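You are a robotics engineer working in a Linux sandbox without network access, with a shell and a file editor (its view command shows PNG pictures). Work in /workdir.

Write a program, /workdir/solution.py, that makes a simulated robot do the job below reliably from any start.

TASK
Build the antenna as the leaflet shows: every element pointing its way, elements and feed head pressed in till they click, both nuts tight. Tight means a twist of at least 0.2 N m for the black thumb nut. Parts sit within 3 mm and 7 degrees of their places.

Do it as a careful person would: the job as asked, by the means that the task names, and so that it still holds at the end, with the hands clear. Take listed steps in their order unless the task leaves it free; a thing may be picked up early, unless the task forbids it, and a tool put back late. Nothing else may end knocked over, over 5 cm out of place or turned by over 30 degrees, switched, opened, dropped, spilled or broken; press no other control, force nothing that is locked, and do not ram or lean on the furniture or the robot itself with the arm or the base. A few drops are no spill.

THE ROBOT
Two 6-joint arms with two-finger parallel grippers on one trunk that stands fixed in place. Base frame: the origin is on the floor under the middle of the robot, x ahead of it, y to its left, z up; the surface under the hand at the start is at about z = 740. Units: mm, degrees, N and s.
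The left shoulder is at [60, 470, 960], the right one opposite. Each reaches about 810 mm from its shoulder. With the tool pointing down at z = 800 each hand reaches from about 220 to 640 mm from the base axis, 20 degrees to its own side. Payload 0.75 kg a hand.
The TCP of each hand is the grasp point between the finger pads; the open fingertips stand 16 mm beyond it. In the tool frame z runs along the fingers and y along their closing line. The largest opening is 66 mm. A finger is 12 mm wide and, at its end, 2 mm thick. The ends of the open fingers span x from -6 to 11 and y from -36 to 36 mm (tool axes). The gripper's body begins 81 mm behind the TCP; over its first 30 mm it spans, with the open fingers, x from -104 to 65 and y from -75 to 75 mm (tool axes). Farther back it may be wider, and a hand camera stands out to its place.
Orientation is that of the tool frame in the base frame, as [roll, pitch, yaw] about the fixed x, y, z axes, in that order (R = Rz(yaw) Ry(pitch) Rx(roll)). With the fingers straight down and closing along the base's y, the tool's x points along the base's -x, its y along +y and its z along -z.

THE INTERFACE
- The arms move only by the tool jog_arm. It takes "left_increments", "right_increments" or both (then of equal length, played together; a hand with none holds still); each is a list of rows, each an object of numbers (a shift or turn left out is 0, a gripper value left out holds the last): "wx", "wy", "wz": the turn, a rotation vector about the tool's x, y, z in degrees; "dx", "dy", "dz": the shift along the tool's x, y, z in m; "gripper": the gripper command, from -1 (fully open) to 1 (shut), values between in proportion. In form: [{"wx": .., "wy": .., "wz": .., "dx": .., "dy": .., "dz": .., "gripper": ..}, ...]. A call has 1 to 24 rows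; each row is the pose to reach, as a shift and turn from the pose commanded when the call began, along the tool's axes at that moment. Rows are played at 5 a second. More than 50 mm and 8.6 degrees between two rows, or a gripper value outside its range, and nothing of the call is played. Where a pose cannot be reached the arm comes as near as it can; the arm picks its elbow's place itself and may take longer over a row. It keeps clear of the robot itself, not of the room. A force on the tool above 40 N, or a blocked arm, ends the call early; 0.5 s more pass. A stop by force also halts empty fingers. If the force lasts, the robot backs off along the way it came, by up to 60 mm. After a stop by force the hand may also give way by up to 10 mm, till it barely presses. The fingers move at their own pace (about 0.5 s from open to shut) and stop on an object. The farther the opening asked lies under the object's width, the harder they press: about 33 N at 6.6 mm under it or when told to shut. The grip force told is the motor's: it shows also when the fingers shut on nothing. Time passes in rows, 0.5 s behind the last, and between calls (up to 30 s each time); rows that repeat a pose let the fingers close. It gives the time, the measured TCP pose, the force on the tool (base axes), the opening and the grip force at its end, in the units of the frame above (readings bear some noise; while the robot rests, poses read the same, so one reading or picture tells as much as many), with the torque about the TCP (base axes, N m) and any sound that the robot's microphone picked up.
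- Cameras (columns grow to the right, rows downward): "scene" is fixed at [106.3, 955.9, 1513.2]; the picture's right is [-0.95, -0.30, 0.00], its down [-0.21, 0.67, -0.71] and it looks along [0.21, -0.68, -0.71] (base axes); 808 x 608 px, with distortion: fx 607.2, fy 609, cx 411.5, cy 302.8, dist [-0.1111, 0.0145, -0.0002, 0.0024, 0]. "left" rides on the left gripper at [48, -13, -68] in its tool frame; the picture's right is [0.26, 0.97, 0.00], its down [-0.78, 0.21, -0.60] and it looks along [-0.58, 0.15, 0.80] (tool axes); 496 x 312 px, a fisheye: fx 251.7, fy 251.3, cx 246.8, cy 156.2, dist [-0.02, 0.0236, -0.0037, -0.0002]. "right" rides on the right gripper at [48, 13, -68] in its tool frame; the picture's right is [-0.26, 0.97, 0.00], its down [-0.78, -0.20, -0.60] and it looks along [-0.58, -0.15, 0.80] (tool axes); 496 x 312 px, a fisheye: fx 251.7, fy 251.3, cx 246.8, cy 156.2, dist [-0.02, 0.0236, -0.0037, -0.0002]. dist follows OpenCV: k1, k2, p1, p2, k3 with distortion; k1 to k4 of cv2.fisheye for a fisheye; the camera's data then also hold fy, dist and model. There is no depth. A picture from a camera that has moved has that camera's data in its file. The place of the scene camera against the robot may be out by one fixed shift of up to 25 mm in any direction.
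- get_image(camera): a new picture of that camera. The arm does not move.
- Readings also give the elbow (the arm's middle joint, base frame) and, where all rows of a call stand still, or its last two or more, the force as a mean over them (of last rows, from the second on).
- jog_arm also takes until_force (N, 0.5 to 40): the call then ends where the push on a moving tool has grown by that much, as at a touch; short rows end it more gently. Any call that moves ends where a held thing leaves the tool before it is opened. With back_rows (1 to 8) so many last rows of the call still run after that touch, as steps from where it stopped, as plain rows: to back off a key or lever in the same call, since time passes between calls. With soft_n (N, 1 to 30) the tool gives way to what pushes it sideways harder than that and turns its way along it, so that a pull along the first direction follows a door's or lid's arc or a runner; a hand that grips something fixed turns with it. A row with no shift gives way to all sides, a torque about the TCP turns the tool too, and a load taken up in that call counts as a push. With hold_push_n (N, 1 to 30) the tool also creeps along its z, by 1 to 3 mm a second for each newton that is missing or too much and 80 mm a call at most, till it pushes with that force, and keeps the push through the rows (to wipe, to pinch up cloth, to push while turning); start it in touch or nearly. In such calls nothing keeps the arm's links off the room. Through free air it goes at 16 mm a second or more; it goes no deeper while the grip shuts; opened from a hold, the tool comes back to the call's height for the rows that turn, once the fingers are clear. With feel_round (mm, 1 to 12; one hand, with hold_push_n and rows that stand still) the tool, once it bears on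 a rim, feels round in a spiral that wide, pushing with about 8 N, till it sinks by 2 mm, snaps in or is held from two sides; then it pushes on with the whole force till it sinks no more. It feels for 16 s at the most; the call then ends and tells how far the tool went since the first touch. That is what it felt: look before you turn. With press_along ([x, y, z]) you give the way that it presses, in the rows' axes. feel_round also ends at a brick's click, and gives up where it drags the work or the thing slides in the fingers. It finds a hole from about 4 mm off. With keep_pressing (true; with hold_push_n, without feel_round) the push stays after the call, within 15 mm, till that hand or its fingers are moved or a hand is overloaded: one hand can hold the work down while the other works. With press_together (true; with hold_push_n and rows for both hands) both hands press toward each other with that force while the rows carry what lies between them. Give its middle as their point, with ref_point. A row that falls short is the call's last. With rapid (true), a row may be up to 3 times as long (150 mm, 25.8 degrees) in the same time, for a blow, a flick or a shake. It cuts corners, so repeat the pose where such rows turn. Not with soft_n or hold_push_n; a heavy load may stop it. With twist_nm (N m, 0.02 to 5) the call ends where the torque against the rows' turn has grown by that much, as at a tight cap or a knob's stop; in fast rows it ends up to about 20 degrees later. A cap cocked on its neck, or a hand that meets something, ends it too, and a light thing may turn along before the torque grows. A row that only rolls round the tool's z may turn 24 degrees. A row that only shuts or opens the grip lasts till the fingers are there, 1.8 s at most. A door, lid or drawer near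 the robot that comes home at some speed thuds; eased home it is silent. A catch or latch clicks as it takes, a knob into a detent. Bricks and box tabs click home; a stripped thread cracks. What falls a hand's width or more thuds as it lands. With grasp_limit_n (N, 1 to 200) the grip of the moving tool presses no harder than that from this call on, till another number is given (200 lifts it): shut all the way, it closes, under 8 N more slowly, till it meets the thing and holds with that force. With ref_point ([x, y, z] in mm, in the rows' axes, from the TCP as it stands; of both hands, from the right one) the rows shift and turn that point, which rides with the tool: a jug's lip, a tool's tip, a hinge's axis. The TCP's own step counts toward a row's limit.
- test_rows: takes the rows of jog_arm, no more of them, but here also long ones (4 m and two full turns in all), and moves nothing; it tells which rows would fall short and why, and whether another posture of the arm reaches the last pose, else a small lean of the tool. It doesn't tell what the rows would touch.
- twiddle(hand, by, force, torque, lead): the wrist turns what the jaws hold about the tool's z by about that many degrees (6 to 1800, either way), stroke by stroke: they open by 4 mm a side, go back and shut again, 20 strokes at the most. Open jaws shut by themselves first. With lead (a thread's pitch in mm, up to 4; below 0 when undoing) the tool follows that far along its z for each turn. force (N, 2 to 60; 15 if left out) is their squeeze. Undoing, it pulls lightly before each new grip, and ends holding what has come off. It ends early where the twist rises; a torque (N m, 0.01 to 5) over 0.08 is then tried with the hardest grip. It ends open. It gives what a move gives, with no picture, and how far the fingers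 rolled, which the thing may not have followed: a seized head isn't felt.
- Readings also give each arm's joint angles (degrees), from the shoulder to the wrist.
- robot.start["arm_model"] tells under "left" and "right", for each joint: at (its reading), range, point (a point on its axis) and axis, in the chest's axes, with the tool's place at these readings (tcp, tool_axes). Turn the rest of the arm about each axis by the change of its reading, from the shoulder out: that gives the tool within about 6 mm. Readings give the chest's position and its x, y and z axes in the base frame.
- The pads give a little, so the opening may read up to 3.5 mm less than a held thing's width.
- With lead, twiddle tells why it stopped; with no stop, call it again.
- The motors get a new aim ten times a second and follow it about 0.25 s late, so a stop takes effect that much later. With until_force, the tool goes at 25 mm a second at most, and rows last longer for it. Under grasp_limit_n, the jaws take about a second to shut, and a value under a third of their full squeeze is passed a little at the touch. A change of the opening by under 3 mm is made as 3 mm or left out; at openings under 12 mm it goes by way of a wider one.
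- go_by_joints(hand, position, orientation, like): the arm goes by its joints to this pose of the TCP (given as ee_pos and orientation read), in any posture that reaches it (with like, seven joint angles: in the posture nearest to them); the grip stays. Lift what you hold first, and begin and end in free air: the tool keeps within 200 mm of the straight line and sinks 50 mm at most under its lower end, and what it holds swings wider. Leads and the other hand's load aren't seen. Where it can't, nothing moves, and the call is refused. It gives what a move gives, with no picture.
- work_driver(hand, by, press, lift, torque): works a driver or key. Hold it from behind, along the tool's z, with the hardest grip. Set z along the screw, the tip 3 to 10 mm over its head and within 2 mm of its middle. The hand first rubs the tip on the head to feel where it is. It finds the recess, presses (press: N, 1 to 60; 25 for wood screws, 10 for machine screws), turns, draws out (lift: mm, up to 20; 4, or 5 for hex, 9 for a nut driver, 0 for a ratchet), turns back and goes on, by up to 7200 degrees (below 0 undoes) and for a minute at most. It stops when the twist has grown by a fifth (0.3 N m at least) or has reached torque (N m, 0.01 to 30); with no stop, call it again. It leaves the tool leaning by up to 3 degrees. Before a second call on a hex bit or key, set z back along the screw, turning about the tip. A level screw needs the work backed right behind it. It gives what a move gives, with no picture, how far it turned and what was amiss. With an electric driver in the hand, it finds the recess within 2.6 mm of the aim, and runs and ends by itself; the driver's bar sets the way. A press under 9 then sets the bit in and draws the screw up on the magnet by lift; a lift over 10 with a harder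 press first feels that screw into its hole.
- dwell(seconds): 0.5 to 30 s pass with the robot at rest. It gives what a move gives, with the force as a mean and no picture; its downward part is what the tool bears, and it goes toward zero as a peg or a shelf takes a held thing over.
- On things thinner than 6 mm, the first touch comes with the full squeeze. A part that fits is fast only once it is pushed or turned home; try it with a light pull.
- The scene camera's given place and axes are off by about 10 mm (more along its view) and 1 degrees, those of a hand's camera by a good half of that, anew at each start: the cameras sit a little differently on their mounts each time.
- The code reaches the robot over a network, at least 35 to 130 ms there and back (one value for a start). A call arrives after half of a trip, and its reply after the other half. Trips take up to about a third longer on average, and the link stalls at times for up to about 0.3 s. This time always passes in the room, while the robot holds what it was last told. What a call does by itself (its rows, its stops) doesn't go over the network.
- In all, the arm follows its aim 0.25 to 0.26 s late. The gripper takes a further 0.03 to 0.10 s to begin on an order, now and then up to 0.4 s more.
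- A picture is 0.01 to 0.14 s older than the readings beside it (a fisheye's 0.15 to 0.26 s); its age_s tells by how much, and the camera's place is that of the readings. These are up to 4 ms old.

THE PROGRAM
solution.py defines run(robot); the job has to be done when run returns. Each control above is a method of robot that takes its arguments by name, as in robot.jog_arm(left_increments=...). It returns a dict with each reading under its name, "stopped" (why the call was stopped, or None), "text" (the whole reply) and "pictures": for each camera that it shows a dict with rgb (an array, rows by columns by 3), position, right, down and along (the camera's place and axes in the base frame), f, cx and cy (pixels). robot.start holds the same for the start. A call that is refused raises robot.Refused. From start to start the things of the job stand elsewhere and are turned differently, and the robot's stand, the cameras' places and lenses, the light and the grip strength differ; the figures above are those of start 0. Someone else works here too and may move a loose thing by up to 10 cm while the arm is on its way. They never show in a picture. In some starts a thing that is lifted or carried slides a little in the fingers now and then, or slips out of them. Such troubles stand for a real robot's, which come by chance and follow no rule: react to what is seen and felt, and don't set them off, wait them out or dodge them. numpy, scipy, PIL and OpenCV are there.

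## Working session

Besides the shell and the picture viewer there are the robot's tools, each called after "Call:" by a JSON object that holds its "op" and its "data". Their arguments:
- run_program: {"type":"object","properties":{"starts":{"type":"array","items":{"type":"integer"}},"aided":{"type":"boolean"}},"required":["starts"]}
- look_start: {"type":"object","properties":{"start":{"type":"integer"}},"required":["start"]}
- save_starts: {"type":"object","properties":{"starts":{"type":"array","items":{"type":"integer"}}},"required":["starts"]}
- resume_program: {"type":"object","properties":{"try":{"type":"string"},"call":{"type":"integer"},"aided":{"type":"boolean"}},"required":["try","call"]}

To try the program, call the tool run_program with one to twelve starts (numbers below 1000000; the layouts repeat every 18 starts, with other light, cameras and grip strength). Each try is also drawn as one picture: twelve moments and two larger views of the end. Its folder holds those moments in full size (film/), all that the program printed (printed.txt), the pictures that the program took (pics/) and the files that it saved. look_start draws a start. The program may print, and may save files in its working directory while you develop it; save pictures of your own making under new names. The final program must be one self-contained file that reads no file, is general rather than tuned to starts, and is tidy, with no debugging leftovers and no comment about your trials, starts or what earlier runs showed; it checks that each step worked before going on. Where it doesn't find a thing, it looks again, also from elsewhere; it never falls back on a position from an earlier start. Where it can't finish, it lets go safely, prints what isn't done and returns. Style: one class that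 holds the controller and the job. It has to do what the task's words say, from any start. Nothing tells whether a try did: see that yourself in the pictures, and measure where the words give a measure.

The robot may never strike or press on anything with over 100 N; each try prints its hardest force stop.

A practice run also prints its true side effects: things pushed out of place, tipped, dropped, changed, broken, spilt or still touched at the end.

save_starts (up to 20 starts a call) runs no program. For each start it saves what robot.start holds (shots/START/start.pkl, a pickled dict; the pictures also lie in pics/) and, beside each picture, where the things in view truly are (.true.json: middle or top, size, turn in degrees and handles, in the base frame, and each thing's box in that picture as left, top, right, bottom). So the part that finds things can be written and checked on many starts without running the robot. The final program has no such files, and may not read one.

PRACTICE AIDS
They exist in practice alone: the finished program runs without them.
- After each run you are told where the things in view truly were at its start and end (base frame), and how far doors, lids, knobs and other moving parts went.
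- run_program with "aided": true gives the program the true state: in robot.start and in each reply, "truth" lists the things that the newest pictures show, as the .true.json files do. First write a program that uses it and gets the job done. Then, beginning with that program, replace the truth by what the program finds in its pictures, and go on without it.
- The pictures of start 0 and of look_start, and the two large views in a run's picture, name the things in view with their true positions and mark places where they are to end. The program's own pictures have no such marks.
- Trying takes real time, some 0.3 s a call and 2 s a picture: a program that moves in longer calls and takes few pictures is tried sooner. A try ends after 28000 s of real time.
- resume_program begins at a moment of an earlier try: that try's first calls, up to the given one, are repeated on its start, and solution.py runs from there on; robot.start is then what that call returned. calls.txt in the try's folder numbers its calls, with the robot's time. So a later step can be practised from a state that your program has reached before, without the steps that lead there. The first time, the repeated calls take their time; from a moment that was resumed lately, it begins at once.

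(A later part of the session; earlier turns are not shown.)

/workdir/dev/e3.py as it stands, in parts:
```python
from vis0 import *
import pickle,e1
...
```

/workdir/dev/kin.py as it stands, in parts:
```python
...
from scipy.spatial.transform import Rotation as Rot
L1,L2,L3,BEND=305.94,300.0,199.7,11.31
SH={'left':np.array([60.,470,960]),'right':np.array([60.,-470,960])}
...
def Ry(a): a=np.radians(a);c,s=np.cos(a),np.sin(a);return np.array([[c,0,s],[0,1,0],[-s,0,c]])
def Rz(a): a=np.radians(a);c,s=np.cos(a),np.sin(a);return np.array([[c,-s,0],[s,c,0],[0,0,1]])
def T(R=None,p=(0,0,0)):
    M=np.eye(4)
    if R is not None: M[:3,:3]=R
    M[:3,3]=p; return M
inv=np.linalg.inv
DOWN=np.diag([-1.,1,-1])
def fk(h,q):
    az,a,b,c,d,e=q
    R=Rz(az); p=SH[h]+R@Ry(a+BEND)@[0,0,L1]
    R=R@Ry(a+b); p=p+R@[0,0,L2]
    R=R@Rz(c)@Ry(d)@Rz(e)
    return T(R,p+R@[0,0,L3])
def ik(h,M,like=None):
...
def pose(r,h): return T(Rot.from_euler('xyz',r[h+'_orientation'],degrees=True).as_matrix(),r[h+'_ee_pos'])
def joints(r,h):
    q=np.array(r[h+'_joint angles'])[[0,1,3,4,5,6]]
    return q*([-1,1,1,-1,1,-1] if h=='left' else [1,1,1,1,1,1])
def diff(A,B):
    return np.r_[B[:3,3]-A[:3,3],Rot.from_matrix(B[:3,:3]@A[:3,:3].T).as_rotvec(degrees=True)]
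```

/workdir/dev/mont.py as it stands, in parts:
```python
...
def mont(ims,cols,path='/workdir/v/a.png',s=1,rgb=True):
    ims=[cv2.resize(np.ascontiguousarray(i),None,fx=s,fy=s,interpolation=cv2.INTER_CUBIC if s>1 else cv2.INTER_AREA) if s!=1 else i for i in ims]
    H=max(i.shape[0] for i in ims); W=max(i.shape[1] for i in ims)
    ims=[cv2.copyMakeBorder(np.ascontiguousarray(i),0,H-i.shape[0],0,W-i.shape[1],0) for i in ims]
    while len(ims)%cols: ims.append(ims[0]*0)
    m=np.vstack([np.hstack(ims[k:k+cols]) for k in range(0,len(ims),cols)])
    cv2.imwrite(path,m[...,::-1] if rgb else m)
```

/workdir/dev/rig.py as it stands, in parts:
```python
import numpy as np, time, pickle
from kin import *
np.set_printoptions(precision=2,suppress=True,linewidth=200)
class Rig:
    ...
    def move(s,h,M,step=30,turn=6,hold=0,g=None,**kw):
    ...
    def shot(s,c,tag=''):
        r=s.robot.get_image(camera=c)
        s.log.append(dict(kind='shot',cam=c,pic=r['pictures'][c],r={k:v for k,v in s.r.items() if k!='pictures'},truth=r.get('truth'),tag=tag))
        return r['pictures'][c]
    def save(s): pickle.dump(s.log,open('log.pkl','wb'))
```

```bash
cd /workdir; sed -i 's/L1,L2,L3,BEND=305.94,300.0,199.7,11.31/L1,L2,L3,BEND=305.853,300.0,199.744,11.227/' dev/kin.py
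cat >> dev/rig.py <<'EOF'
    def init2(s):
        s.up={h:np.array([-.2,-.85,-.5,-.7,-.5,-.6]) for h in SH}; s.dn={h:np.array([.3,1.5,.6,.7,.4,.6]) for h in SH}
    def q(s,h): return ik(h,pose(s.r,h),joints(s.r,h))
    def send(s,h,Ms,g=None,**kw):
        for k in range(0,len(Ms),24):
            rows=[]
            for M in Ms[k:k+24]:
                D=inv(s.cmd[h])@M; w=Rot.from_matrix(D[:3,:3]).as_rotvec(degrees=True); d=D[:3,3]/1000
                rows.append(dict(dx=d[0],dy=d[1],dz=d[2],wx=w[0],wy=w[1],wz=w[2],**({} if g is None else {'gripper':g})))
            s.r=s.robot.jog_arm(**{h+'_increments':rows},**kw); s.cmd[h]=M
            s.log.append(dict(kind='move',h=h,cmd=s.cmd[h].copy(),r={k:v for k,v in s.r.items() if k!='pictures'}))
            if s.r['stopped']: s.say('STOPPED',s.r['stopped']); break
    def say(s,*a): print(*a,file=open('notes.txt','a'))
    def track(s,h,Q,g=None,hold=1,eps=.04):
        q=s.q(h); c=ik(h,s.cmd[h],q); Ms=[]; last=np.zeros(6)
        for t in Q:
            e=t-q; m=abs(e)>eps
            c=np.where(m,t-np.where(e>0,s.up[h],s.dn[h]),c); q=np.where(m,t,q); last=np.where(m,np.sign(e),last); Ms.append(fk(h,c))
        q0=s.q(h); s.send(h,Ms+[Ms[-1]]*hold,g); q=s.q(h); lag=q-c
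        for j in range(6):
            if last[j]>0 and (abs(q[j]-q0[j])>.08 or q[j]<t[j]): s.up[h][j]+=.7*(lag[j]-s.up[h][j])
            if last[j]<0 and (abs(q[j]-q0[j])>.08 or q[j]>t[j]): s.dn[h][j]+=.7*(lag[j]-s.dn[h][j])
    def line(s,h,M,g=None,step=20,turn=4.,hold=1):
        A=pose(s.r,h); d=diff(A,M); n=int(max(1,np.ceil(np.linalg.norm(d[:3])/step),np.ceil(np.linalg.norm(d[3:])/turn)));Q=[];q=s.q(h)
        for k in range(1,n+1):
            q=ik(h,T(Rot.from_rotvec(d[3:]*k/n,degrees=True).as_matrix()@A[:3,:3],A[:3,3]+d[:3]*k/n),q);Q.append(q)
        s.track(h,Q,g,hold)
    def jline(s,h,M,g=None,like=None):
        a=s.q(h); b=ik(h,M,a if like is None else like); P=[fk(h,a+(b-a)*t) for t in np.linspace(0,1,21)]
        D=np.array([diff(x,y) for x,y in zip(P,P[1:])]); n=int(np.ceil(20*max(np.linalg.norm(D[:,:3],axis=1).max()/22,np.linalg.norm(D[:,3:],axis=1).max()/4.5)))+1
        s.track(h,[a+(b-a)*k/n for k in range(1,n+1)],g,2)
EOF
cat > solution.py <<'EOF'
import sys,os; sys.path.insert(0,'/workdir/dev')
from rig import *
def run(robot):
    g=Rig(robot); g.init2(); n=int(os.getcwd().split('start')[-1].split('_')[0])
    try: {0:A,1:B,4:C,9:D}[n](g,robot)
    finally: g.save()
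def aim(h,t,dist,yaw=0,pitch=0):
    R=Rz(yaw)@Ry(-pitch)@DOWN; return T(R,np.array(t)-R@np.array([-.58,.15*(1 if h=='left' else -1),.8])*dist)
def A(g,robot):
    h='left'; g.jline('right',T(DOWN,[250,-330,1050]))
    for tag,t,d,y,p in [('l9',[700,365,780],60,0,15),('feed',[378,140,751],45,0,0),('feed',[378,140,751],45,90,0),('feed',[378,140,751],45,-120,0),('sp',[352,327,750],40,0,0),('stud',[462,352,820],50,0,15),('stud',[462,352,820],50,-90,15),('el',[545,335,750],60,0,0),('el',[545,335,750],60,-80,0),('ub',[268,20,768],70,-60,0),('ub',[268,320,768],70,-60,0)]:
        M=aim(h,t,d,y,p)
        if ik(h,M) is None: g.say('unreach',tag); continue
        U=pose(g.r,h); U[2,3]=max(U[2,3],880); g.line(h,U) if ik(h,U) is not None else 0
        U=M.copy(); U[2,3]=max(U[2,3],880)
        g.jline(h,U if ik(h,U) is not None else M); g.line(h,M,hold=2); g.shot(h,tag)
    g.line(h,T(None,[0,0,100])@pose(g.r,h)); g.jline(h,T(DOWN,[300,400,1000]))
    h='right'
    for tag,t,d,y,p in [('nut',[260,-161,756],40,0,0),('nut',[260,-161,756],45,70,15),('rack',[470,-80,770],45,0,0),('rack',[470,-80,770],45,90,10),('l4',[780,50,890],130,35,45)]:
        M=aim(h,t,d,y,p)
        if ik(h,M) is None: g.say('unreach',tag); continue
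        U=pose(g.r,h); U[2,3]=max(U[2,3],880); g.line(h,U)
        U=M.copy(); U[2,3]=max(U[2,3],880); g.jline(h,U); g.line(h,M,hold=2); g.shot(h,tag)
def B(g,robot):
    g.jline('left',T(DOWN,[330,400,1050]))
    H=lambda roll:T(np.array([[0,1,0],[0,0,1],[1,0,0.]])@Rz(roll),[340,0,900])
    g.jline('right',H(0),like=np.array([0,0,0,70,60,0]))
    g.say('right q',g.q('right'))
    g.jline('left',T(Rz(-90)@Ry(20)@DOWN,[340,10,1060]))
    for roll,op in [(0,-1),(0,.7),(45,.7),(90,.7),(90,-1),(0,.7)]:
        g.line('right',H(roll),g=op,hold=3); g.shot('left','turn'); g.shot('scene','turn')
    g.line('right',H(0),g=.75,hold=3)
    for yaw in(0,):
        g.jline('left',T(Rz(yaw)@DOWN,[340,10,1040]),g=0)
    g.line('right',H(90),g=.75,hold=3); g.say(g.r['text'])
    for roll in (90,):
      for dx,z in [(40,1000),(40,950),(40,930),(40,915),(40,908),(25,908),(18,908)]:
        M=T(DOWN,[340+dx,10,z]); D=inv(g.cmd['left'])@M; w=Rot.from_matrix(D[:3,:3]).as_rotvec(degrees=True); d=D[:3,3]/1000
        r=robot.test_rows(left_increments=[dict(dx=d[0],dy=d[1],dz=d[2],wx=w[0],wy=w[1],wz=w[2])]); g.say(dx,z,r['text'])
        g.line('left',M,step=10); g.say(diff(M,pose(g.r,'left')),g.r['left_contact_force'],g.r['right_ee_pos']); g.shot('left','ho'); g.shot('right','ho')
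        if g.r['stopped']: break
    g.shot('scene','ho')
def C(g,robot):
    h='left'; M=T(DOWN,[500,540,800]); g.jline(h,T(DOWN,[480,560,900]),g=1); M=T(DOWN,[480,560,775]); g.line(h,M)
    def show(t): g.say(t,g.r['t'],'pos',g.r[h+'_ee_pos'],g.r[h+'_orientation'],'cmd',g.cmd[h][:3,3],'lag',g.q(h)-ik(h,g.cmd[h]),'F',g.r[h+'_contact_force'],g.r[h+'_moment'],g.r['stopped'])
    for z in list(range(770,700,-7))+[720,740,760,775]:
        g.line(h,T(DOWN,[480,560,z]),hold=2) if z>765 else g.move(h,T(DOWN,[480,560,z-6]),hold=2); show('press')
    g.line(h,M);show('free')
    g.move(h,T(DOWN,[480,560,720]),step=5,until_force=5); show('until'); g.say(g.r['text'].split('\n')[0:2],[k for k in g.r if 'left' not in k and 'right' not in k])
    for F in(10,25):
        g.r=robot.jog_arm(left_increments=[{}]*12,hold_push_n=F); show('push%d'%F); g.say([l for l in g.r['text'].split('\n') if not l.startswith(('left_','right_','chest'))])
    g.r=robot.dwell(seconds=1); show('dwell')
    g.r=robot.jog_arm(left_increments=[dict(dz=-.01*k) for k in range(1,7)]); show('back60')
    g.r=robot.go_by_joints(hand=h,position=[480,560,850],orientation=[180,0,180]); g.cmd[h]=T(DOWN,[480,560,850]); show('joints')
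    for p in([480,560,870],[480,560,850]): g.move(h,T(DOWN,p)); show('free')
def D(g,robot):
    rng=np.random.default_rng(0)
    g.jline('right',T(DOWN,[250,-330,1050]));h='left'
    for p in([450,450,860],[455,140,860],[300,600,860]):
        M=T(DOWN,p); g.jline(h,M); g.say('far',diff(M,pose(g.r,h)))
        for k in range(7):
            N=M@T(Rot.from_rotvec(rng.normal(0,1,3),degrees=True).as_matrix(),rng.normal(0,[2,2,2] if k<5 else [1,1,20]))
            e=[]
            for i in range(3): g.line(h,N); d=diff(N,pose(g.r,h)); e.append(d[:3].round(1).tolist()+[round(np.linalg.norm(d[3:]),1).item()])
            g.say(e)
        g.say(g.up[h],g.dn[h])
EOF
```

```text
(no output)
```

Call:
{"op": "run_program", "data": {"starts": [0,1,4,9]}}

```text
start 0: the program crashed; ended at 129 s after 61 calls; force stops 0; side effects: none; picture: runs/005_start0/film.png
truly, at the start (base frame, mm): upper boom middle [268.0, 174.0, 758.0], turned -90.0 degrees; red antenna element middle [568.0, 428.0, 747.0], turned 74.0 degrees; red antenna element middle [595.0, -278.0, 747.0], turned -4.0 degrees; orange antenna element middle [579.0, 236.0, 747.0], turned 180.0 degrees; orange antenna element middle [404.0, -77.0, 761.0], turned 89.0 degrees; yellow antenna element middle [206.0, 367.0, 747.0], turned -98.0 degrees; yellow antenna element middle [494.0, 118.0, 752.0], turned -75.0 degrees; green antenna element middle [369.0, 593.0, 747.0], turned -87.0 degrees; green antenna element middle [431.0, -7.0, 747.0], turned -158.0 degrees; blue antenna element middle [543.0, 315.0, 747.0], turned 141.0 degrees; blue antenna element middle [315.0, -173.0, 747.0], turned -91.0 degrees; purple antenna element middle [248.0, 598.0, 748.0], turned -170.0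 degrees; purple antenna element middle [589.0, 21.0, 748.0], turned -87.0 degrees; brass spacer middle [258.0, 646.0, 750.0], turned -179.0 degrees; white spacer middle [352.0, 327.0, 750.0], turned 5.0 degrees; black thumb nut middle [260.0, -161.0, 756.0], turned 130.0 degrees
truly, at the end (base frame, mm): upper boom middle [268.0, 174.0, 758.0], turned -90.0 degrees; red antenna element middle [568.0, 428.0, 747.0], turned 74.0 degrees; red antenna element middle [595.0, -278.0, 747.0], turned -4.0 degrees; orange antenna element middle [579.0, 236.0, 747.0], turned 180.0 degrees; orange antenna element middle [404.0, -77.0, 761.0], turned 89.0 degrees; yellow antenna element middle [206.0, 367.0, 747.0], turned -98.0 degrees; yellow antenna element middle [494.0, 118.0, 752.0], turned -75.0 degrees; green antenna element middle [369.0, 593.0, 747.0], turned -87.0 degrees; green antenna element middle [431.0, -7.0, 747.0], turned -158.0 degrees; blue antenna element middle [543.0, 315.0, 747.0], turned 141.0 degrees; blue antenna element middle [315.0, -173.0, 747.0], turned -91.0 degrees; purple antenna element middle [248.0, 598.0, 748.0], turned -170.0 degrees; purple antenna element middle [589.0, 21.0, 748.0], turned -87.0 degrees; brass spacer middle [258.0, 646.0, 750.0], turned -179.0 degrees; white spacer middle [352.0, 327.0, 750.0], turned 5.0 degrees; black thumb nut middle [260.0, -161.0, 756.0], turned 130.0 degrees
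Traceback (most recent call last):
  File "solution.py", line 5, in run
    try: {0:A,1:B,4:C,9:D}[n](g,robot)
         ~~~~~~~~~~~~~~~~~~~~^^^^^^^^^
  File "solution.py", line 22, in A
    U=pose(g.r,h); U[2,3]=max(U[2,3],880); g.line(h,U)
                                           ~~~~~~^^^^^
  File "/workdir/dev/rig.py", line 54, in line
    s.track(h,Q,g,hold)
    ~~~~~~~^^^^^^^^^^^^
  File "/workdir/dev/rig.py", line 46, in track
    q0=s.q(h); s.send(h,Ms+[Ms[-1]]*hold,g); q=s.q(h); lag=q-c
               ~~~~~~^^^^^^^^^^^^^^^^^^^^^^
  File "/workdir/dev/rig.py", line 37, in send
    s.r=s.robot.jog_arm(**{h+'_increments':rows},**kw); s.cmd[h]=M
        ~~~~~~~~~~~~~~~^^^^^^^^^^^^^^^^^^^^^^^^^^^^^^^
Refused: row 1 steps farther than a row can; nothing moved

start 1: the program crashed; ended at 11 s after 3 calls; force stops 0; side effects: none; picture: runs/005_start1/film.png
truly, at the start (base frame, mm): upper boom middle [253.0, 264.0, 758.0], turned -94.0 degrees; red antenna element middle [391.0, 365.0, 747.0], turned 81.0 degrees; red antenna element middle [580.0, 53.0, 747.0], turned 6.0 degrees; orange antenna element middle [545.0, 524.0, 747.0], turned 91.0 degrees; orange antenna element middle [514.0, 143.0, 747.0], turned 86.0 degrees; yellow antenna element middle [410.0, 787.0, 747.0], turned 161.0 degrees; yellow antenna element middle [611.0, -137.0, 747.0], turned -28.0 degrees; green antenna element middle [353.0, 501.0, 747.0], turned 13.0 degrees; green antenna element middle [343.0, 64.0, 747.0], turned 154.0 degrees; blue antenna element middle [705.0, 652.0, 747.0], turned 109.0 degrees; blue antenna element middle [275.0, -145.0, 747.0], turned -9.0 degrees; purple antenna element middle [604.0, 679.0, 748.0], turned -140.0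 degrees; purple antenna element middle [587.0, 163.0, 748.0], turned -160.0 degrees; brass spacer middle [590.0, 421.0, 750.0], turned -57.0 degrees; white spacer middle [570.0, 342.0, 750.0], turned 159.0 degrees; black thumb nut middle [440.0, 87.0, 748.0], turned -77.0 degrees
truly, at the end (base frame, mm): upper boom middle [253.0, 264.0, 758.0], turned -94.0 degrees; red antenna element middle [391.0, 365.0, 747.0], turned 81.0 degrees; red antenna element middle [580.0, 53.0, 747.0], turned 6.0 degrees; orange antenna element middle [545.0, 524.0, 747.0], turned 91.0 degrees; orange antenna element middle [514.0, 143.0, 747.0], turned 86.0 degrees; yellow antenna element middle [410.0, 787.0, 747.0], turned 161.0 degrees; yellow antenna element middle [611.0, -137.0, 747.0], turned -28.0 degrees; green antenna element middle [353.0, 501.0, 747.0], turned 13.0 degrees; green antenna element middle [343.0, 64.0, 747.0], turned 154.0 degrees; blue antenna element middle [705.0, 652.0, 747.0], turned 109.0 degrees; blue antenna element middle [275.0, -145.0, 747.0], turned -9.0 degrees; purple antenna element middle [604.0, 679.0, 748.0], turned -140.0 degrees; purple antenna element middle [587.0, 163.0, 748.0], turned -160.0 degrees; brass spacer middle [590.0, 421.0, 750.0], turned -57.0 degrees; white spacer middle [570.0, 342.0, 750.0], turned 159.0 degrees; black thumb nut middle [440.0, 87.0, 748.0], turned -77.0 degrees
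Traceback (most recent call last):
  File "solution.py", line 5, in run
    try: {0:A,1:B,4:C,9:D}[n](g,robot)
         ~~~~~~~~~~~~~~~~~~~~^^^^^^^^^
  File "solution.py", line 29, in B
    g.jline('left',T(Rz(-90)@Ry(20)@DOWN,[340,10,1060]))
    ~~~~~~~^^^^^^^^^^^^^^^^^^^^^^^^^^^^^^^^^^^^^^^^^^^^^
  File "/workdir/dev/rig.py", line 56, in jline
    a=s.q(h); b=ik(h,M,a if like is None else like); P=[fk(h,a+(b-a)*t) for t in np.linspace(0,1,21)]
                                                                ~^~
TypeError: unsupported operand type(s) for -: 'NoneType' and 'float'

start 4: the program ran to its end; ended at 40 s after 26 calls; force stops 3, the hardest at 50 N; side effects: none; picture: runs/005_start4/film.png
truly, at the start (base frame, mm): upper boom middle [249.0, 164.0, 758.0], turned -88.0 degrees; red antenna element middle [432.0, 412.0, 747.0], turned -177.0 degrees; red antenna element middle [468.0, -253.0, 747.0], turned 164.0 degrees; orange antenna element middle [653.0, 560.0, 747.0], turned -106.0 degrees; orange antenna element middle [569.0, -106.0, 747.0], turned -24.0 degrees; yellow antenna element middle [589.0, 279.0, 747.0], turned 49.0 degrees; yellow antenna element middle [513.0, -175.0, 761.0], turned -90.0 degrees; green antenna element middle [551.0, 510.0, 747.0], turned -70.0 degrees; green antenna element middle [577.0, 80.0, 747.0], turned 50.0 degrees; blue antenna element middle [334.0, 548.0, 747.0], turned -67.0 degrees; blue antenna element middle [393.0, -5.0, 747.0], turned 72.0 degrees; purple antenna element middle [413.0, 659.0, 748.0], turned -153.0 degrees; purple antenna element middle [327.0, -178.0, 748.0], turned 76.0 degrees; brass spacer middle [200.0, 458.0, 750.0], turned -90.0 degrees; white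 spacer middle [351.0, 219.0, 750.0], turned 168.0 degrees; black thumb nut middle [296.0, -23.0, 748.0], turned -79.0 degrees
truly, at the end (base frame, mm): upper boom middle [249.0, 164.0, 758.0], turned -88.0 degrees; red antenna element middle [432.0, 412.0, 747.0], turned -177.0 degrees; red antenna element middle [468.0, -253.0, 747.0], turned 164.0 degrees; orange antenna element middle [653.0, 560.0, 747.0], turned -106.0 degrees; orange antenna element middle [569.0, -106.0, 747.0], turned -24.0 degrees; yellow antenna element middle [589.0, 279.0, 747.0], turned 49.0 degrees; yellow antenna element middle [513.0, -175.0, 761.0], turned -90.0 degrees; green antenna element middle [551.0, 510.0, 747.0], turned -70.0 degrees; green antenna element middle [577.0, 80.0, 747.0], turned 50.0 degrees; blue antenna element middle [334.0, 548.0, 747.0], turned -67.0 degrees; blue antenna element middle [393.0, -5.0, 747.0], turned 72.0 degrees; purple antenna element middle [413.0, 659.0, 748.0], turned -153.0 degrees; purple antenna element middle [327.0, -178.0, 748.0], turned 76.0 degrees; brass spacer middle [200.0, 458.0, 750.0], turned -90.0 degrees; white spacer middle [351.0, 219.0, 750.0], turned 168.0 degrees; black thumb nut middle [296.0, -23.0, 748.0], turned -79.0 degrees
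STOPPED stopped in row 3 (left hand): the force on the tool passed its limit at 48 N (the readings are from after the stop); the commanded pose is now the measured one
STOPPED stopped in row 3 (left hand): the force on the tool passed its limit at 45 N (the readings are from after the stop); the commanded pose is now the measured one
STOPPED stopped in row 2 (left hand): the force on the tool passed its limit at 50 N (the readings are from after the stop); the commanded pose is now the measured one
STOPPED stopped in row 3 (left hand): the force on the tool changed by as much as was asked; the commanded pose now lies on the row's line, as far along as the tool got

start 9: the program crashed; ended at 15 s after 9 calls; force stops 2, the hardest at 48 N; side effects: none; picture: runs/005_start9/film.png
truly, at the start (base frame, mm): upper boom middle [264.0, 294.0, 758.0], turned -92.0 degrees; red antenna element middle [586.0, 722.0, 747.0], turned 48.0 degrees; red antenna element middle [559.0, 15.0, 760.0], turned -91.0 degrees; orange antenna element middle [421.0, 796.0, 747.0], turned -166.0 degrees; orange antenna element middle [390.0, 18.0, 761.0], turned 89.0 degrees; yellow antenna element middle [364.0, 474.0, 747.0], turned -153.0 degrees; yellow antenna element middle [565.0, -103.0, 747.0], turned 86.0 degrees; green antenna element middle [541.0, 478.0, 747.0], turned 141.0 degrees; green antenna element middle [542.0, 103.0, 747.0], turned 141.0 degrees; blue antenna element middle [559.0, 269.0, 747.0], turned -154.0 degrees; blue antenna element middle [401.0, 258.0, 751.0], turned -142.0 degrees; purple antenna element middle [324.0, 718.0, 748.0], turned 96.0 degrees; purple antenna element middle [384.0, -118.0, 748.0], turned -78.0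 degrees; brass spacer middle [314.0, 572.0, 750.0], turned 146.0 degrees; white spacer middle [361.0, 332.0, 750.0], turned 177.0 degrees; black thumb nut middle [258.0, -48.0, 756.0], turned -177.0 degrees
truly, at the end (base frame, mm): upper boom middle [264.0, 294.0, 758.0], turned -92.0 degrees; red antenna element middle [586.0, 722.0, 747.0], turned 48.0 degrees; red antenna element middle [559.0, 15.0, 760.0], turned -91.0 degrees; orange antenna element middle [421.0, 796.0, 747.0], turned -166.0 degrees; orange antenna element middle [390.0, 18.0, 761.0], turned 89.0 degrees; yellow antenna element middle [364.0, 474.0, 747.0], turned -153.0 degrees; yellow antenna element middle [565.0, -103.0, 747.0], turned 86.0 degrees; green antenna element middle [541.0, 478.0, 747.0], turned 141.0 degrees; green antenna element middle [542.0, 103.0, 747.0], turned 141.0 degrees; blue antenna element middle [559.0, 269.0, 747.0], turned -154.0 degrees; blue antenna element middle [401.0, 258.0, 751.0], turned -142.0 degrees; purple antenna element middle [324.0, 718.0, 748.0], turned 96.0 degrees; purple antenna element middle [384.0, -118.0, 748.0], turned -78.0 degrees; brass spacer middle [314.0, 572.0, 750.0], turned 146.0 degrees; white spacer middle [361.0, 332.0, 750.0], turned 177.0 degrees; black thumb nut middle [258.0, -48.0, 756.0], turned -177.0 degrees
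Traceback (most recent call last):
  File "solution.py", line 5, in run
    try: {0:A,1:B,4:C,9:D}[n](g,robot)
         ~~~~~~~~~~~~~~~~~~~~^^^^^^^^^
  File "solution.py", line 64, in D
    for i in range(3): g.line(h,N); d=diff(N,pose(g.r,h)); e.append(d[:3].round(1).tolist()+[round(np.linalg.norm(d[3:]),1).item()])
                       ~~~~~~^^^^^
  File "/workdir/dev/rig.py", line 54, in line
    s.track(h,Q,g,hold)
    ~~~~~~~^^^^^^^^^^^^
  File "/workdir/dev/rig.py", line 46, in track
    q0=s.q(h); s.send(h,Ms+[Ms[-1]]*hold,g); q=s.q(h); lag=q-c
               ~~~~~~^^^^^^^^^^^^^^^^^^^^^^
  File "/workdir/dev/rig.py", line 37, in send
    s.r=s.robot.jog_arm(**{h+'_increments':rows},**kw); s.cmd[h]=M
        ~~~~~~~~~~~~~~~^^^^^^^^^^^^^^^^^^^^^^^^^^^^^^^
Refused: row 1 steps farther than a row can; nothing moved
```

```bash
cd /workdir/runs; for s in 0 1 4 9; do echo == $s; cut -c1-260 005_start$s/notes.txt; done; cd ../dev; python - <<'EOF'
import pickle; from mont import *
L=pickle.load(open('../runs/005_start0/log.pkl','rb'))
S=[l for l in L if l['kind']=='shot']
print([l['tag'] for l in S])
mont([l['pic']['rgb'][:260,70:430] for l in S],4,s=1.4)
EOF
```

```text
== 0
== 1
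right q [ 43.78  38.5  110.34 130.3   68.8   23.11]
== 4
press 10.1 pos [478.9, 557.9, 776.9] [180.0, -0.1, 179.8] cmd [484.15 562.53 768.96] lag [ 0.05 -1.5   0.86 -1.54  1.39  1.14] F [-16.5, -3.1, 28.0] [-0.17, 0.57, 0.01] None
press 11.4 pos [479.6, 556.7, 776.9] [-179.3, 0.0, -179.8] cmd [480. 560. 757.] lag [-0.1  -2.69  0.07 -0.94  2.76  0.34] F [-14.0, -3.0, 22.7] [-0.08, 0.19, -0.05] stopped in row 3 (left hand): the force on the tool passed its limit at 48 N (the readings are 
press 12.7 pos [480.8, 558.0, 777.6] [-179.7, 0.4, 179.9] cmd [480. 560. 750.] lag [-0.11 -3.76  0.15 -0.52  3.28  0.35] F [-3.3, -0.5, 8.9] [-0.11, 0.31, 0.02] None
press 13.8 pos [481.8, 558.1, 777.1] [-179.8, 0.7, 179.9] cmd [480. 560. 743.] lag [-0.14 -4.67  0.24 -0.47  3.79  0.29] F [-10.4, -2.3, 19.5] [-0.13, 0.25, 0.02] None
press 15.1 pos [482.0, 558.3, 776.7] [-179.8, 0.8, 179.9] cmd [480. 560. 736.] lag [-0.11 -5.6   0.36 -0.51  4.5   0.34] F [-17.3, -4.0, 30.6] [-0.09, 0.69, 0.03] None
press 16.0 pos [481.4, 558.1, 777.7] [-179.7, 0.6, 179.8] cmd [480. 560. 729.] lag [-0.09 -6.7   0.44 -0.58  5.75  0.51] F [-1.3, 0.2, 3.3] [-0.01, 0.06, -0.02] stopped in row 3 (left hand): the force on the tool passed its limit at 45 N (the readings are from
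press 17.2 pos [482.5, 558.1, 777.4] [-179.7, 1.0, 179.8] cmd [480. 560. 722.] lag [-0.08 -7.71  0.67 -0.7   6.12  0.61] F [-6.8, -1.4, 11.0] [-0.07, 0.3, -0.05] None
press 18.4 pos [483.3, 558.6, 776.9] [-179.9, 1.2, 179.9] cmd [480. 560. 715.] lag [-0.11 -8.65  0.84 -0.49  6.65  0.33] F [-12.5, -2.5, 22.6] [-0.16, 0.52, 0.06] None
press 19.7 pos [483.5, 558.8, 776.5] [-179.9, 1.3, 179.8] cmd [480. 560. 708.] lag [-0.08 -9.63  1.09 -0.52  7.3   0.48] F [-17.2, -3.2, 34.2] [-0.17, 0.85, 0.04] None
press 20.6 pos [483.3, 558.2, 778.0] [-179.8, 1.2, 179.8] cmd [480. 560. 701.] lag [ -0.12 -10.85   1.29  -0.63   8.43   0.52] F [-1.2, -0.3, 3.6] [0.05, -0.05, 0.03] stopped in row 2 (left hand): the force on the tool passed its limit at 50 N (the readings ar
press 21.8 pos [478.8, 558.0, 778.5] [-179.5, -0.1, 179.8] cmd [480. 560. 714.] lag [-0.01 -8.97  0.8  -0.64  8.38  0.62] F [0.6, -0.1, -3.4] [0.01, -0.14, 0.03] None
press 23.0 pos [477.6, 557.6, 798.0] [-179.5, -0.2, 179.7] cmd [480. 560. 734.] lag [-0.04 -8.66  0.25 -0.58  8.72  0.64] F [-1.0, -0.8, -4.4] [-0.02, -0.15, 0.03] None
press 24.2 pos [477.6, 557.7, 817.7] [-179.5, -0.2, 179.7] cmd [480. 560. 754.] lag [-0.03 -8.22 -0.54 -0.56  9.06  0.61] F [-2.1, -0.7, -3.6] [0.0, -0.22, 0.03] None
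press 25.8 pos [483.3, 563.5, 846.0] [178.8, 1.5, 179.7] cmd [479.15 563.74 766.12] lag [-0.03 -9.72 -1.69 -0.51  9.62  0.83] F [2.5, 0.5, 2.3] [-0.03, 0.19, 0.0] None
free 27.4 pos [476.6, 557.9, 799.5] [-179.5, 0.9, -179.4] cmd [469.71 556.21 717.48] lag [  0.13 -11.13   0.12  -0.2    8.95   0.39] F [2.0, 0.1, 2.1] [0.0, 0.21, -0.09] None
until 28.5 pos [478.5, 557.5, 798.4] [-179.3, 1.0, -179.3] cmd [480. 560. 720.] lag [  0.13 -11.15   1.37  -1.18   8.95   0.21] F [3.4, 0.6, 0.5] [0.06, -0.06, 0.0] stopped in row 3 (left hand): the force on the tool changed by as much as was asked; the comman
['t: 28.5', 'left_ee_pos: [478.5, 557.5, 798.4]'] ['stopped', 'text', 't', 'chest position', 'chest axes', 'stops so far', 'pictures']
push10 31.5 pos [481.1, 558.9, 777.4] [-179.7, 1.7, -179.4] cmd [480. 560. 720.] lag [ 0.12 -8.48  1.68 -0.9   5.19  0.16] F [-0.6, 0.9, 13.6] [-0.01, -0.05, 0.0] None
['t: 31.5', "left joints allow a turn about the tool's z of: [160.0, -180.0]", 'stops so far: 3, the hardest at 50 N']
push25 34.5 pos [481.5, 559.0, 777.0] [-179.8, 2.0, -179.4] cmd [480. 560. 720.] lag [ 0.11 -8.51  1.87 -0.86  4.73  0.11] F [-9.3, -2.0, 24.8] [-0.05, 0.17, -0.04] None
['t: 34.5', "left joints allow a turn about the tool's z of: [160.0, -180.0]", 'stops so far: 3, the hardest at 50 N']
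dwell 36.1 pos [481.4, 559.0, 777.1] [-179.8, 2.0, -179.4] cmd [480. 560. 720.] lag [ 0.11 -8.54  1.89 -0.86  4.73  0.12] F [-9.1, -0.6, 23.6] [-0.1, 0.22, -0.03] None
back60 37.9 pos [470.1, 556.3, 811.5] [-179.1, -0.7, -179.4] cmd [480. 560. 720.] lag [  0.14 -13.09   1.67  -0.94  12.29   0.12] F [-0.9, -0.1, -3.4] [0.03, -0.17, 0.03] None
joints 38.9 pos [471.4, 558.9, 829.6] [-179.4, -2.5, -179.8] cmd [480. 560. 850.] lag [ 0.13  2.2   0.94 -0.08 -0.57 -0.04] F [-1.2, -0.4, -3.0] [-0.03, -0.16, 0.02] None
free 39.6 pos [472.1, 558.8, 849.4] [-179.4, -2.7, -179.9] cmd [480. 560. 870.] lag [ 0.08  2.27  0.85 -0.03 -0.35 -0.02] F [-1.4, 0.5, -3.4] [0.04, -0.17, 0.02] None
free 40.5 pos [478.8, 560.3, 848.1] [-179.8, -0.7, -179.9] cmd [480. 560. 850.] lag [ 0.1   0.42 -0.28 -0.06  0.58  0.03] F [2.5, 1.2, 2.9] [-0.09, 0.17, 0.0] None
== 9
STOPPED stopped in row 20 (left hand): the force on the tool passed its limit at 48 N (the readings are from after the stop); the commanded pose is now the measured one
far [  0.1  -20.5   18.3   -1.6   -0.61   0.69]
STOPPED stopped in row 3 (left hand): the force on the tool passed its limit at 46 N (the readings are from after the stop); the commanded pose is now the measured one
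[[2.6, -14.6, 18.3, 1.6], [2.1, -15.0, 18.6, 2.3], [1.9, -7.0, 11.1, 1.4]]
[[-0.7, -8.1, 11.3, 3.1], [0.5, -1.3, 1.0, 4.4], [-0.3, -0.6, 0.4, 0.2]]
['l9', 'feed', 'feed', 'feed', 'sp', 'stud', 'stud', 'el', 'el', 'ub', 'ub', 'nut', 'nut']cut: 005_start0/notes.txt: No such file or directory
```

View /workdir/v/a.png

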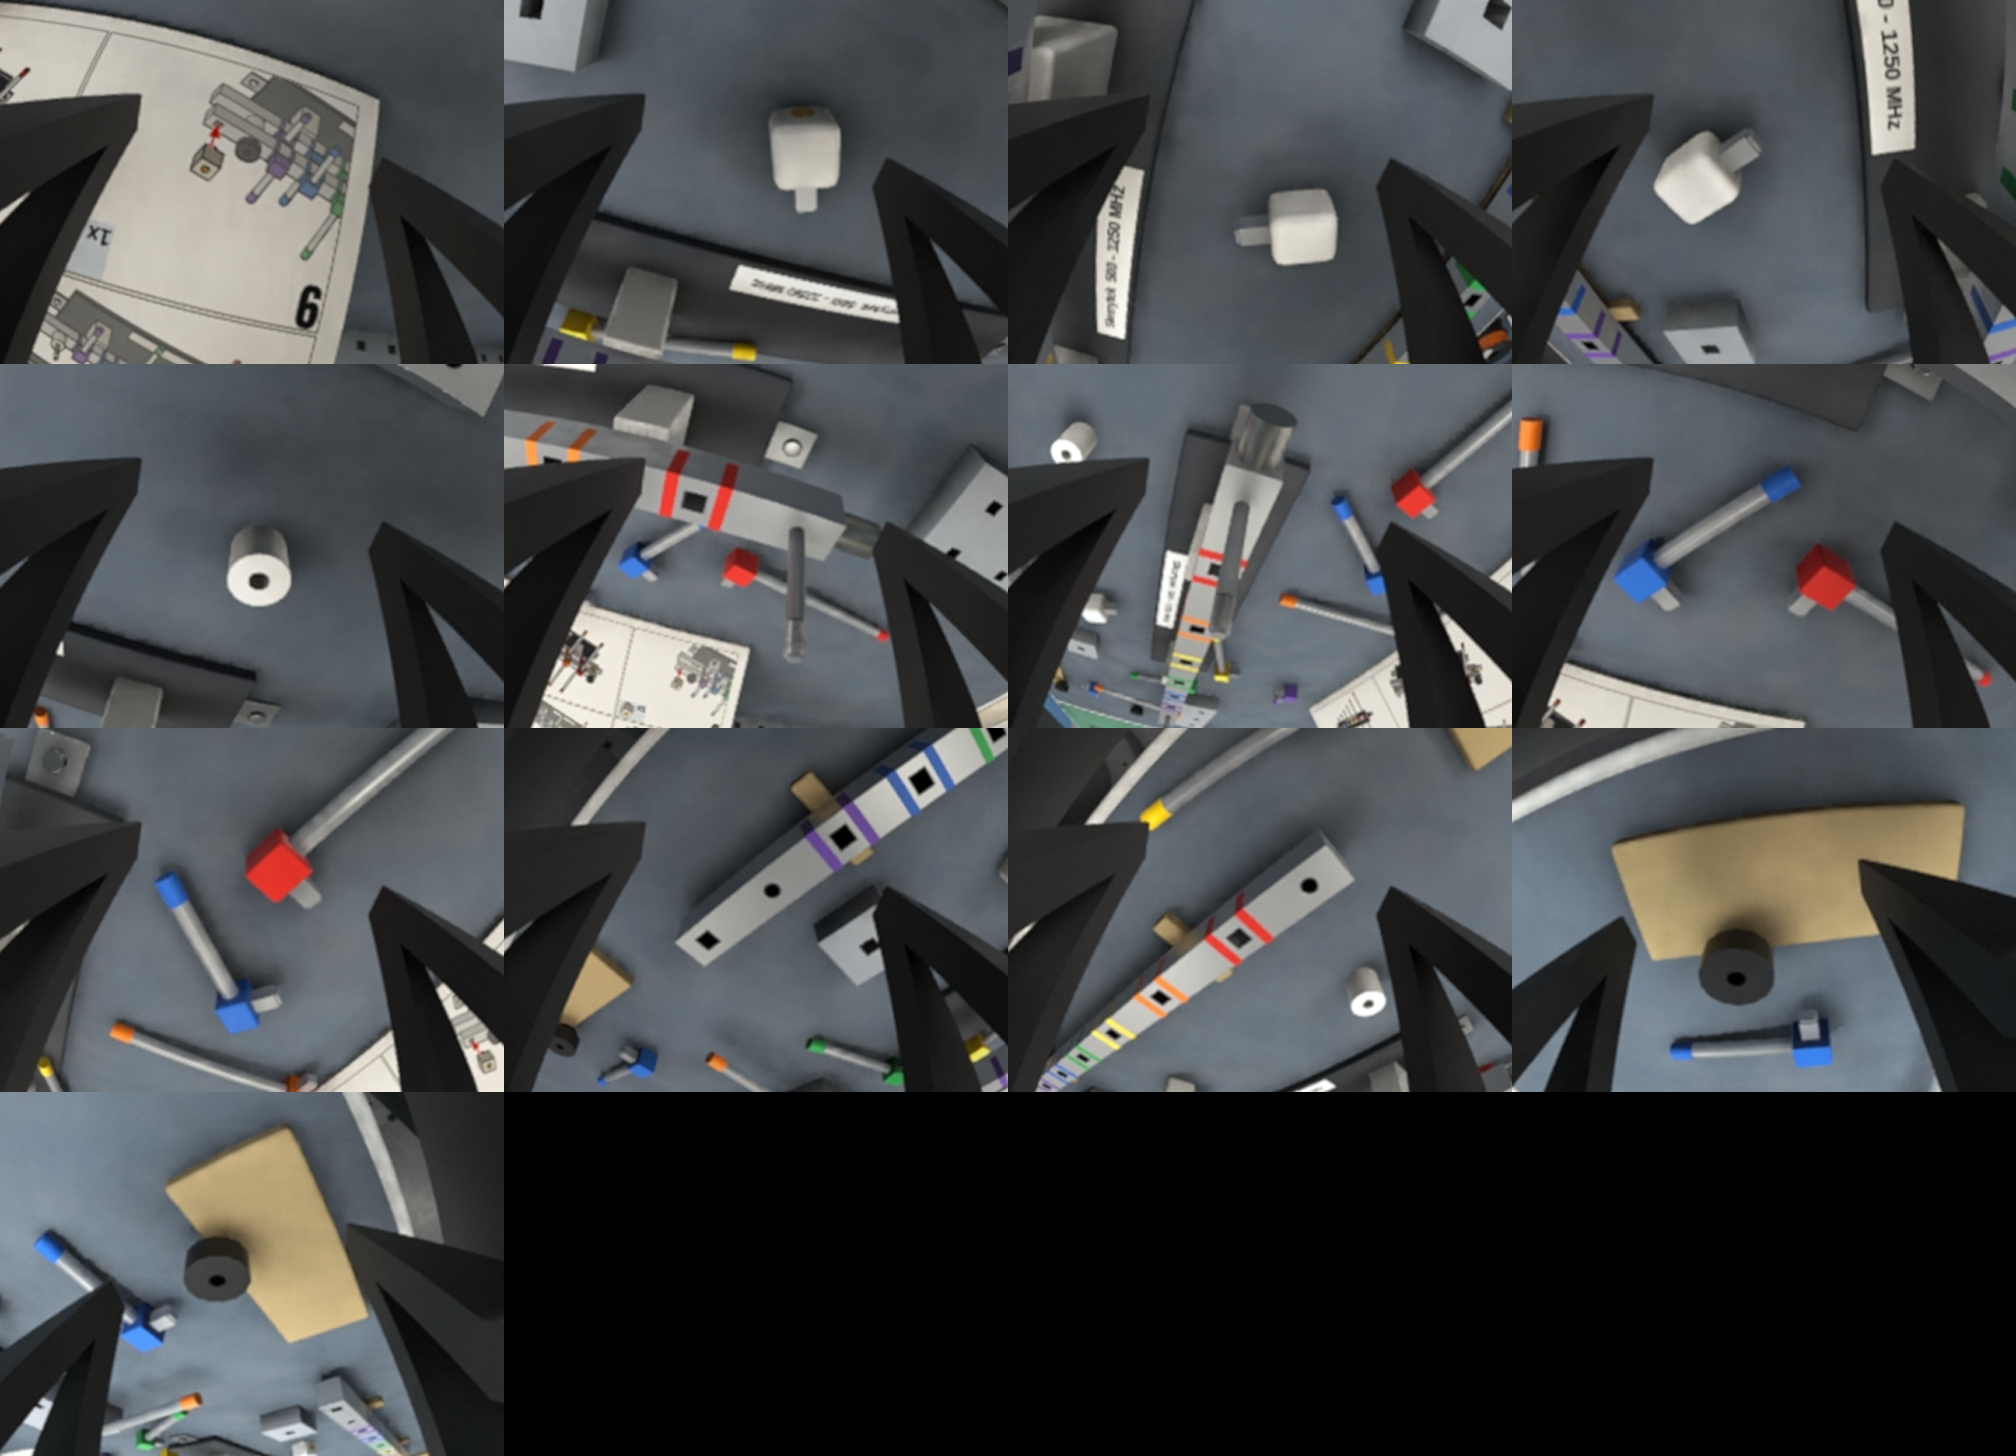

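```bash
cd /workdir; python - <<'EOF'
s=open('dev/rig.py').read()
s=s.replace("""    def send(s,h,Ms,g=None,**kw):
""","""    def send(s,h,Ms,g=None,**kw):
        out=[];A=s.cmd[h]
        for M in Ms:
            d=lg(inv(A)@M);n=int(np.ceil(max(np.linalg.norm(d[:3])/45,np.linalg.norm(d[3:])/8,1e-9)))
            out+=[A@ex(d*k/n) for k in range(1,n)]+[M];A=M
        Ms=out
""").replace("s.say('STOPPED',s.r['stopped']); break","s.say('STOPPED',s.r['stopped']); s.cmd[h]=pose(s.r,h); break").replace("from kin import *","from vis0 import *")
open('dev/rig.py','w').write(s)
s=open('solution.py').read()
i=s.index("    h='left'; g.jline('right'"); j=s.index("    h='right'")
s=s[:i]+"    g.jline('left',T(DOWN,[300,400,1000]))\n"+s[j:]
s=s.replace("('nut',[260,-161,756],40,0,0),('nut',[260,-161,756],45,70,15),","").replace("('l4',[780,50,890],130,35,45)","('l4',[790,50,900],150,35,55),('l4',[790,50,900],110,35,65),('post',[462,110,765],110,30,35)")
s=s.replace("g.jline('left',T(Rz(-90)@Ry(20)@DOWN,[340,10,1060]))","g.jline('left',T(Rz(-90)@Ry(-15)@DOWN,[340,30,1010]))").replace("[340,10,1040]","[340,10,980]").replace("(40,1000),","")
s=s.replace("[450,450,860],[455,140,860],[300,600,860]","[450,450,900],[455,140,900],[300,600,900]")
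open('solution.py','w').write(s)
EOF
```

```text
(no output)
```

Call:
{"op": "run_program", "data": {"starts": [0,1,9]}}

```text
start 0: the program ran to its end; ended at 36 s after 17 calls; force stops 0; side effects: none; picture: runs/006_start0/film.png
truly, at the start (base frame, mm): upper boom middle [268.0, 174.0, 758.0], turned -90.0 degrees; red antenna element middle [568.0, 428.0, 747.0], turned 74.0 degrees; red antenna element middle [595.0, -278.0, 747.0], turned -4.0 degrees; orange antenna element middle [579.0, 236.0, 747.0], turned 180.0 degrees; orange antenna element middle [404.0, -77.0, 761.0], turned 89.0 degrees; yellow antenna element middle [206.0, 367.0, 747.0], turned -98.0 degrees; yellow antenna element middle [494.0, 118.0, 752.0], turned -75.0 degrees; green antenna element middle [369.0, 593.0, 747.0], turned -87.0 degrees; green antenna element middle [431.0, -7.0, 747.0], turned -158.0 degrees; blue antenna element middle [543.0, 315.0, 747.0], turned 141.0 degrees; blue antenna element middle [315.0, -173.0, 747.0], turned -91.0 degrees; purple antenna element middle [248.0, 598.0, 748.0], turned -170.0 degrees; purple antenna element middle [589.0, 21.0, 748.0], turned -87.0 degrees; brass spacer middle [258.0, 646.0, 750.0], turned -179.0 degrees; white spacer middle [352.0, 327.0, 750.0], turned 5.0 degrees; black thumb nut middle [260.0, -161.0, 756.0], turned 130.0 degrees
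truly, at the end (base frame, mm): upper boom middle [268.0, 174.0, 758.0], turned -90.0 degrees; red antenna element middle [568.0, 428.0, 747.0], turned 74.0 degrees; red antenna element middle [595.0, -278.0, 747.0], turned -4.0 degrees; orange antenna element middle [579.0, 236.0, 747.0], turned 180.0 degrees; orange antenna element middle [404.0, -77.0, 761.0], turned 89.0 degrees; yellow antenna element middle [206.0, 367.0, 747.0], turned -98.0 degrees; yellow antenna element middle [494.0, 118.0, 752.0], turned -75.0 degrees; green antenna element middle [369.0, 593.0, 747.0], turned -87.0 degrees; green antenna element middle [431.0, -7.0, 747.0], turned -158.0 degrees; blue antenna element middle [543.0, 315.0, 747.0], turned 141.0 degrees; blue antenna element middle [315.0, -173.0, 747.0], turned -91.0 degrees; purple antenna element middle [248.0, 598.0, 748.0], turned -170.0 degrees; purple antenna element middle [589.0, 21.0, 748.0], turned -87.0 degrees; brass spacer middle [258.0, 646.0, 750.0], turned -179.0 degrees; white spacer middle [352.0, 327.0, 750.0], turned 5.0 degrees; black thumb nut middle [260.0, -161.0, 756.0], turned 130.0 degrees

start 1: the program ran to its end; ended at 56 s after 52 calls; force stops 0; side effects: none; picture: runs/006_start1/film.png
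truly, at the start (base frame, mm): upper boom middle [253.0, 264.0, 758.0], turned -94.0 degrees; red antenna element middle [391.0, 365.0, 747.0], turned 81.0 degrees; red antenna element middle [580.0, 53.0, 747.0], turned 6.0 degrees; orange antenna element middle [545.0, 524.0, 747.0], turned 91.0 degrees; orange antenna element middle [514.0, 143.0, 747.0], turned 86.0 degrees; yellow antenna element middle [410.0, 787.0, 747.0], turned 161.0 degrees; yellow antenna element middle [611.0, -137.0, 747.0], turned -28.0 degrees; green antenna element middle [353.0, 501.0, 747.0], turned 13.0 degrees; green antenna element middle [343.0, 64.0, 747.0], turned 154.0 degrees; blue antenna element middle [705.0, 652.0, 747.0], turned 109.0 degrees; blue antenna element middle [275.0, -145.0, 747.0], turned -9.0 degrees; purple antenna element middle [604.0, 679.0, 748.0], turned -140.0 degrees; purple antenna element middle [587.0, 163.0, 748.0], turned -160.0 degrees; brass spacer middle [590.0, 421.0, 750.0], turned -57.0 degrees; white spacer middle [570.0, 342.0, 750.0], turned 159.0 degrees; black thumb nut middle [440.0, 87.0, 748.0], turned -77.0 degrees
truly, at the end (base frame, mm): upper boom middle [253.0, 264.0, 758.0], turned -94.0 degrees; red antenna element middle [391.0, 365.0, 747.0], turned 81.0 degrees; red antenna element middle [580.0, 53.0, 747.0], turned 6.0 degrees; orange antenna element middle [545.0, 524.0, 747.0], turned 91.0 degrees; orange antenna element middle [514.0, 143.0, 747.0], turned 86.0 degrees; yellow antenna element middle [410.0, 787.0, 747.0], turned 161.0 degrees; yellow antenna element middle [611.0, -137.0, 747.0], turned -28.0 degrees; green antenna element middle [353.0, 501.0, 747.0], turned 13.0 degrees; green antenna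 element middle [343.0, 64.0, 747.0], turned 154.0 degrees; blue antenna element middle [705.0, 652.0, 747.0], turned 109.0 degrees; blue antenna element middle [275.0, -145.0, 747.0], turned -9.0 degrees; purple antenna element middle [604.0, 679.0, 748.0], turned -140.0 degrees; purple antenna element middle [587.0, 163.0, 748.0], turned -160.0 degrees; brass spacer middle [590.0, 421.0, 750.0], turned -57.0 degrees; white spacer middle [570.0, 342.0, 750.0], turned 159.0 degrees; black thumb nut middle [440.0, 87.0, 748.0], turned -77.0 degrees

start 9: the program ran to its end; ended at 81 s after 68 calls; force stops 0; side effects: none; picture: runs/006_start9/film.png
truly, at the start (base frame, mm): upper boom middle [264.0, 294.0, 758.0], turned -92.0 degrees; red antenna element middle [586.0, 722.0, 747.0], turned 48.0 degrees; red antenna element middle [559.0, 15.0, 760.0], turned -91.0 degrees; orange antenna element middle [421.0, 796.0, 747.0], turned -166.0 degrees; orange antenna element middle [390.0, 18.0, 761.0], turned 89.0 degrees; yellow antenna element middle [364.0, 474.0, 747.0], turned -153.0 degrees; yellow antenna element middle [565.0, -103.0, 747.0], turned 86.0 degrees; green antenna element middle [541.0, 478.0, 747.0], turned 141.0 degrees; green antenna element middle [542.0, 103.0, 747.0], turned 141.0 degrees; blue antenna element middle [559.0, 269.0, 747.0], turned -154.0 degrees; blue antenna element middle [401.0, 258.0, 751.0], turned -142.0 degrees; purple antenna element middle [324.0, 718.0, 748.0], turned 96.0 degrees; purple antenna element middle [384.0, -118.0, 748.0], turned -78.0 degrees; brass spacer middle [314.0, 572.0, 750.0], turned 146.0 degrees; white spacer middle [361.0, 332.0, 750.0], turned 177.0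 degrees; black thumb nut middle [258.0, -48.0, 756.0], turned -177.0 degrees
truly, at the end (base frame, mm): upper boom middle [264.0, 294.0, 758.0], turned -92.0 degrees; red antenna element middle [586.0, 722.0, 747.0], turned 48.0 degrees; red antenna element middle [559.0, 15.0, 760.0], turned -91.0 degrees; orange antenna element middle [421.0, 796.0, 747.0], turned -166.0 degrees; orange antenna element middle [390.0, 18.0, 761.0], turned 89.0 degrees; yellow antenna element middle [364.0, 474.0, 747.0], turned -153.0 degrees; yellow antenna element middle [565.0, -103.0, 747.0], turned 86.0 degrees; green antenna element middle [541.0, 478.0, 747.0], turned 141.0 degrees; green antenna element middle [542.0, 103.0, 747.0], turned 141.0 degrees; blue antenna element middle [559.0, 269.0, 747.0], turned -154.0 degrees; blue antenna element middle [401.0, 258.0, 751.0], turned -142.0 degrees; purple antenna element middle [324.0, 718.0, 748.0], turned 96.0 degrees; purple antenna element middle [384.0, -118.0, 748.0], turned -78.0 degrees; brass spacer middle [314.0, 572.0, 750.0], turned 146.0 degrees; white spacer middle [361.0, 332.0, 750.0], turned 177.0 degrees; black thumb nut middle [258.0, -48.0, 756.0], turned -177.0 degrees
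```

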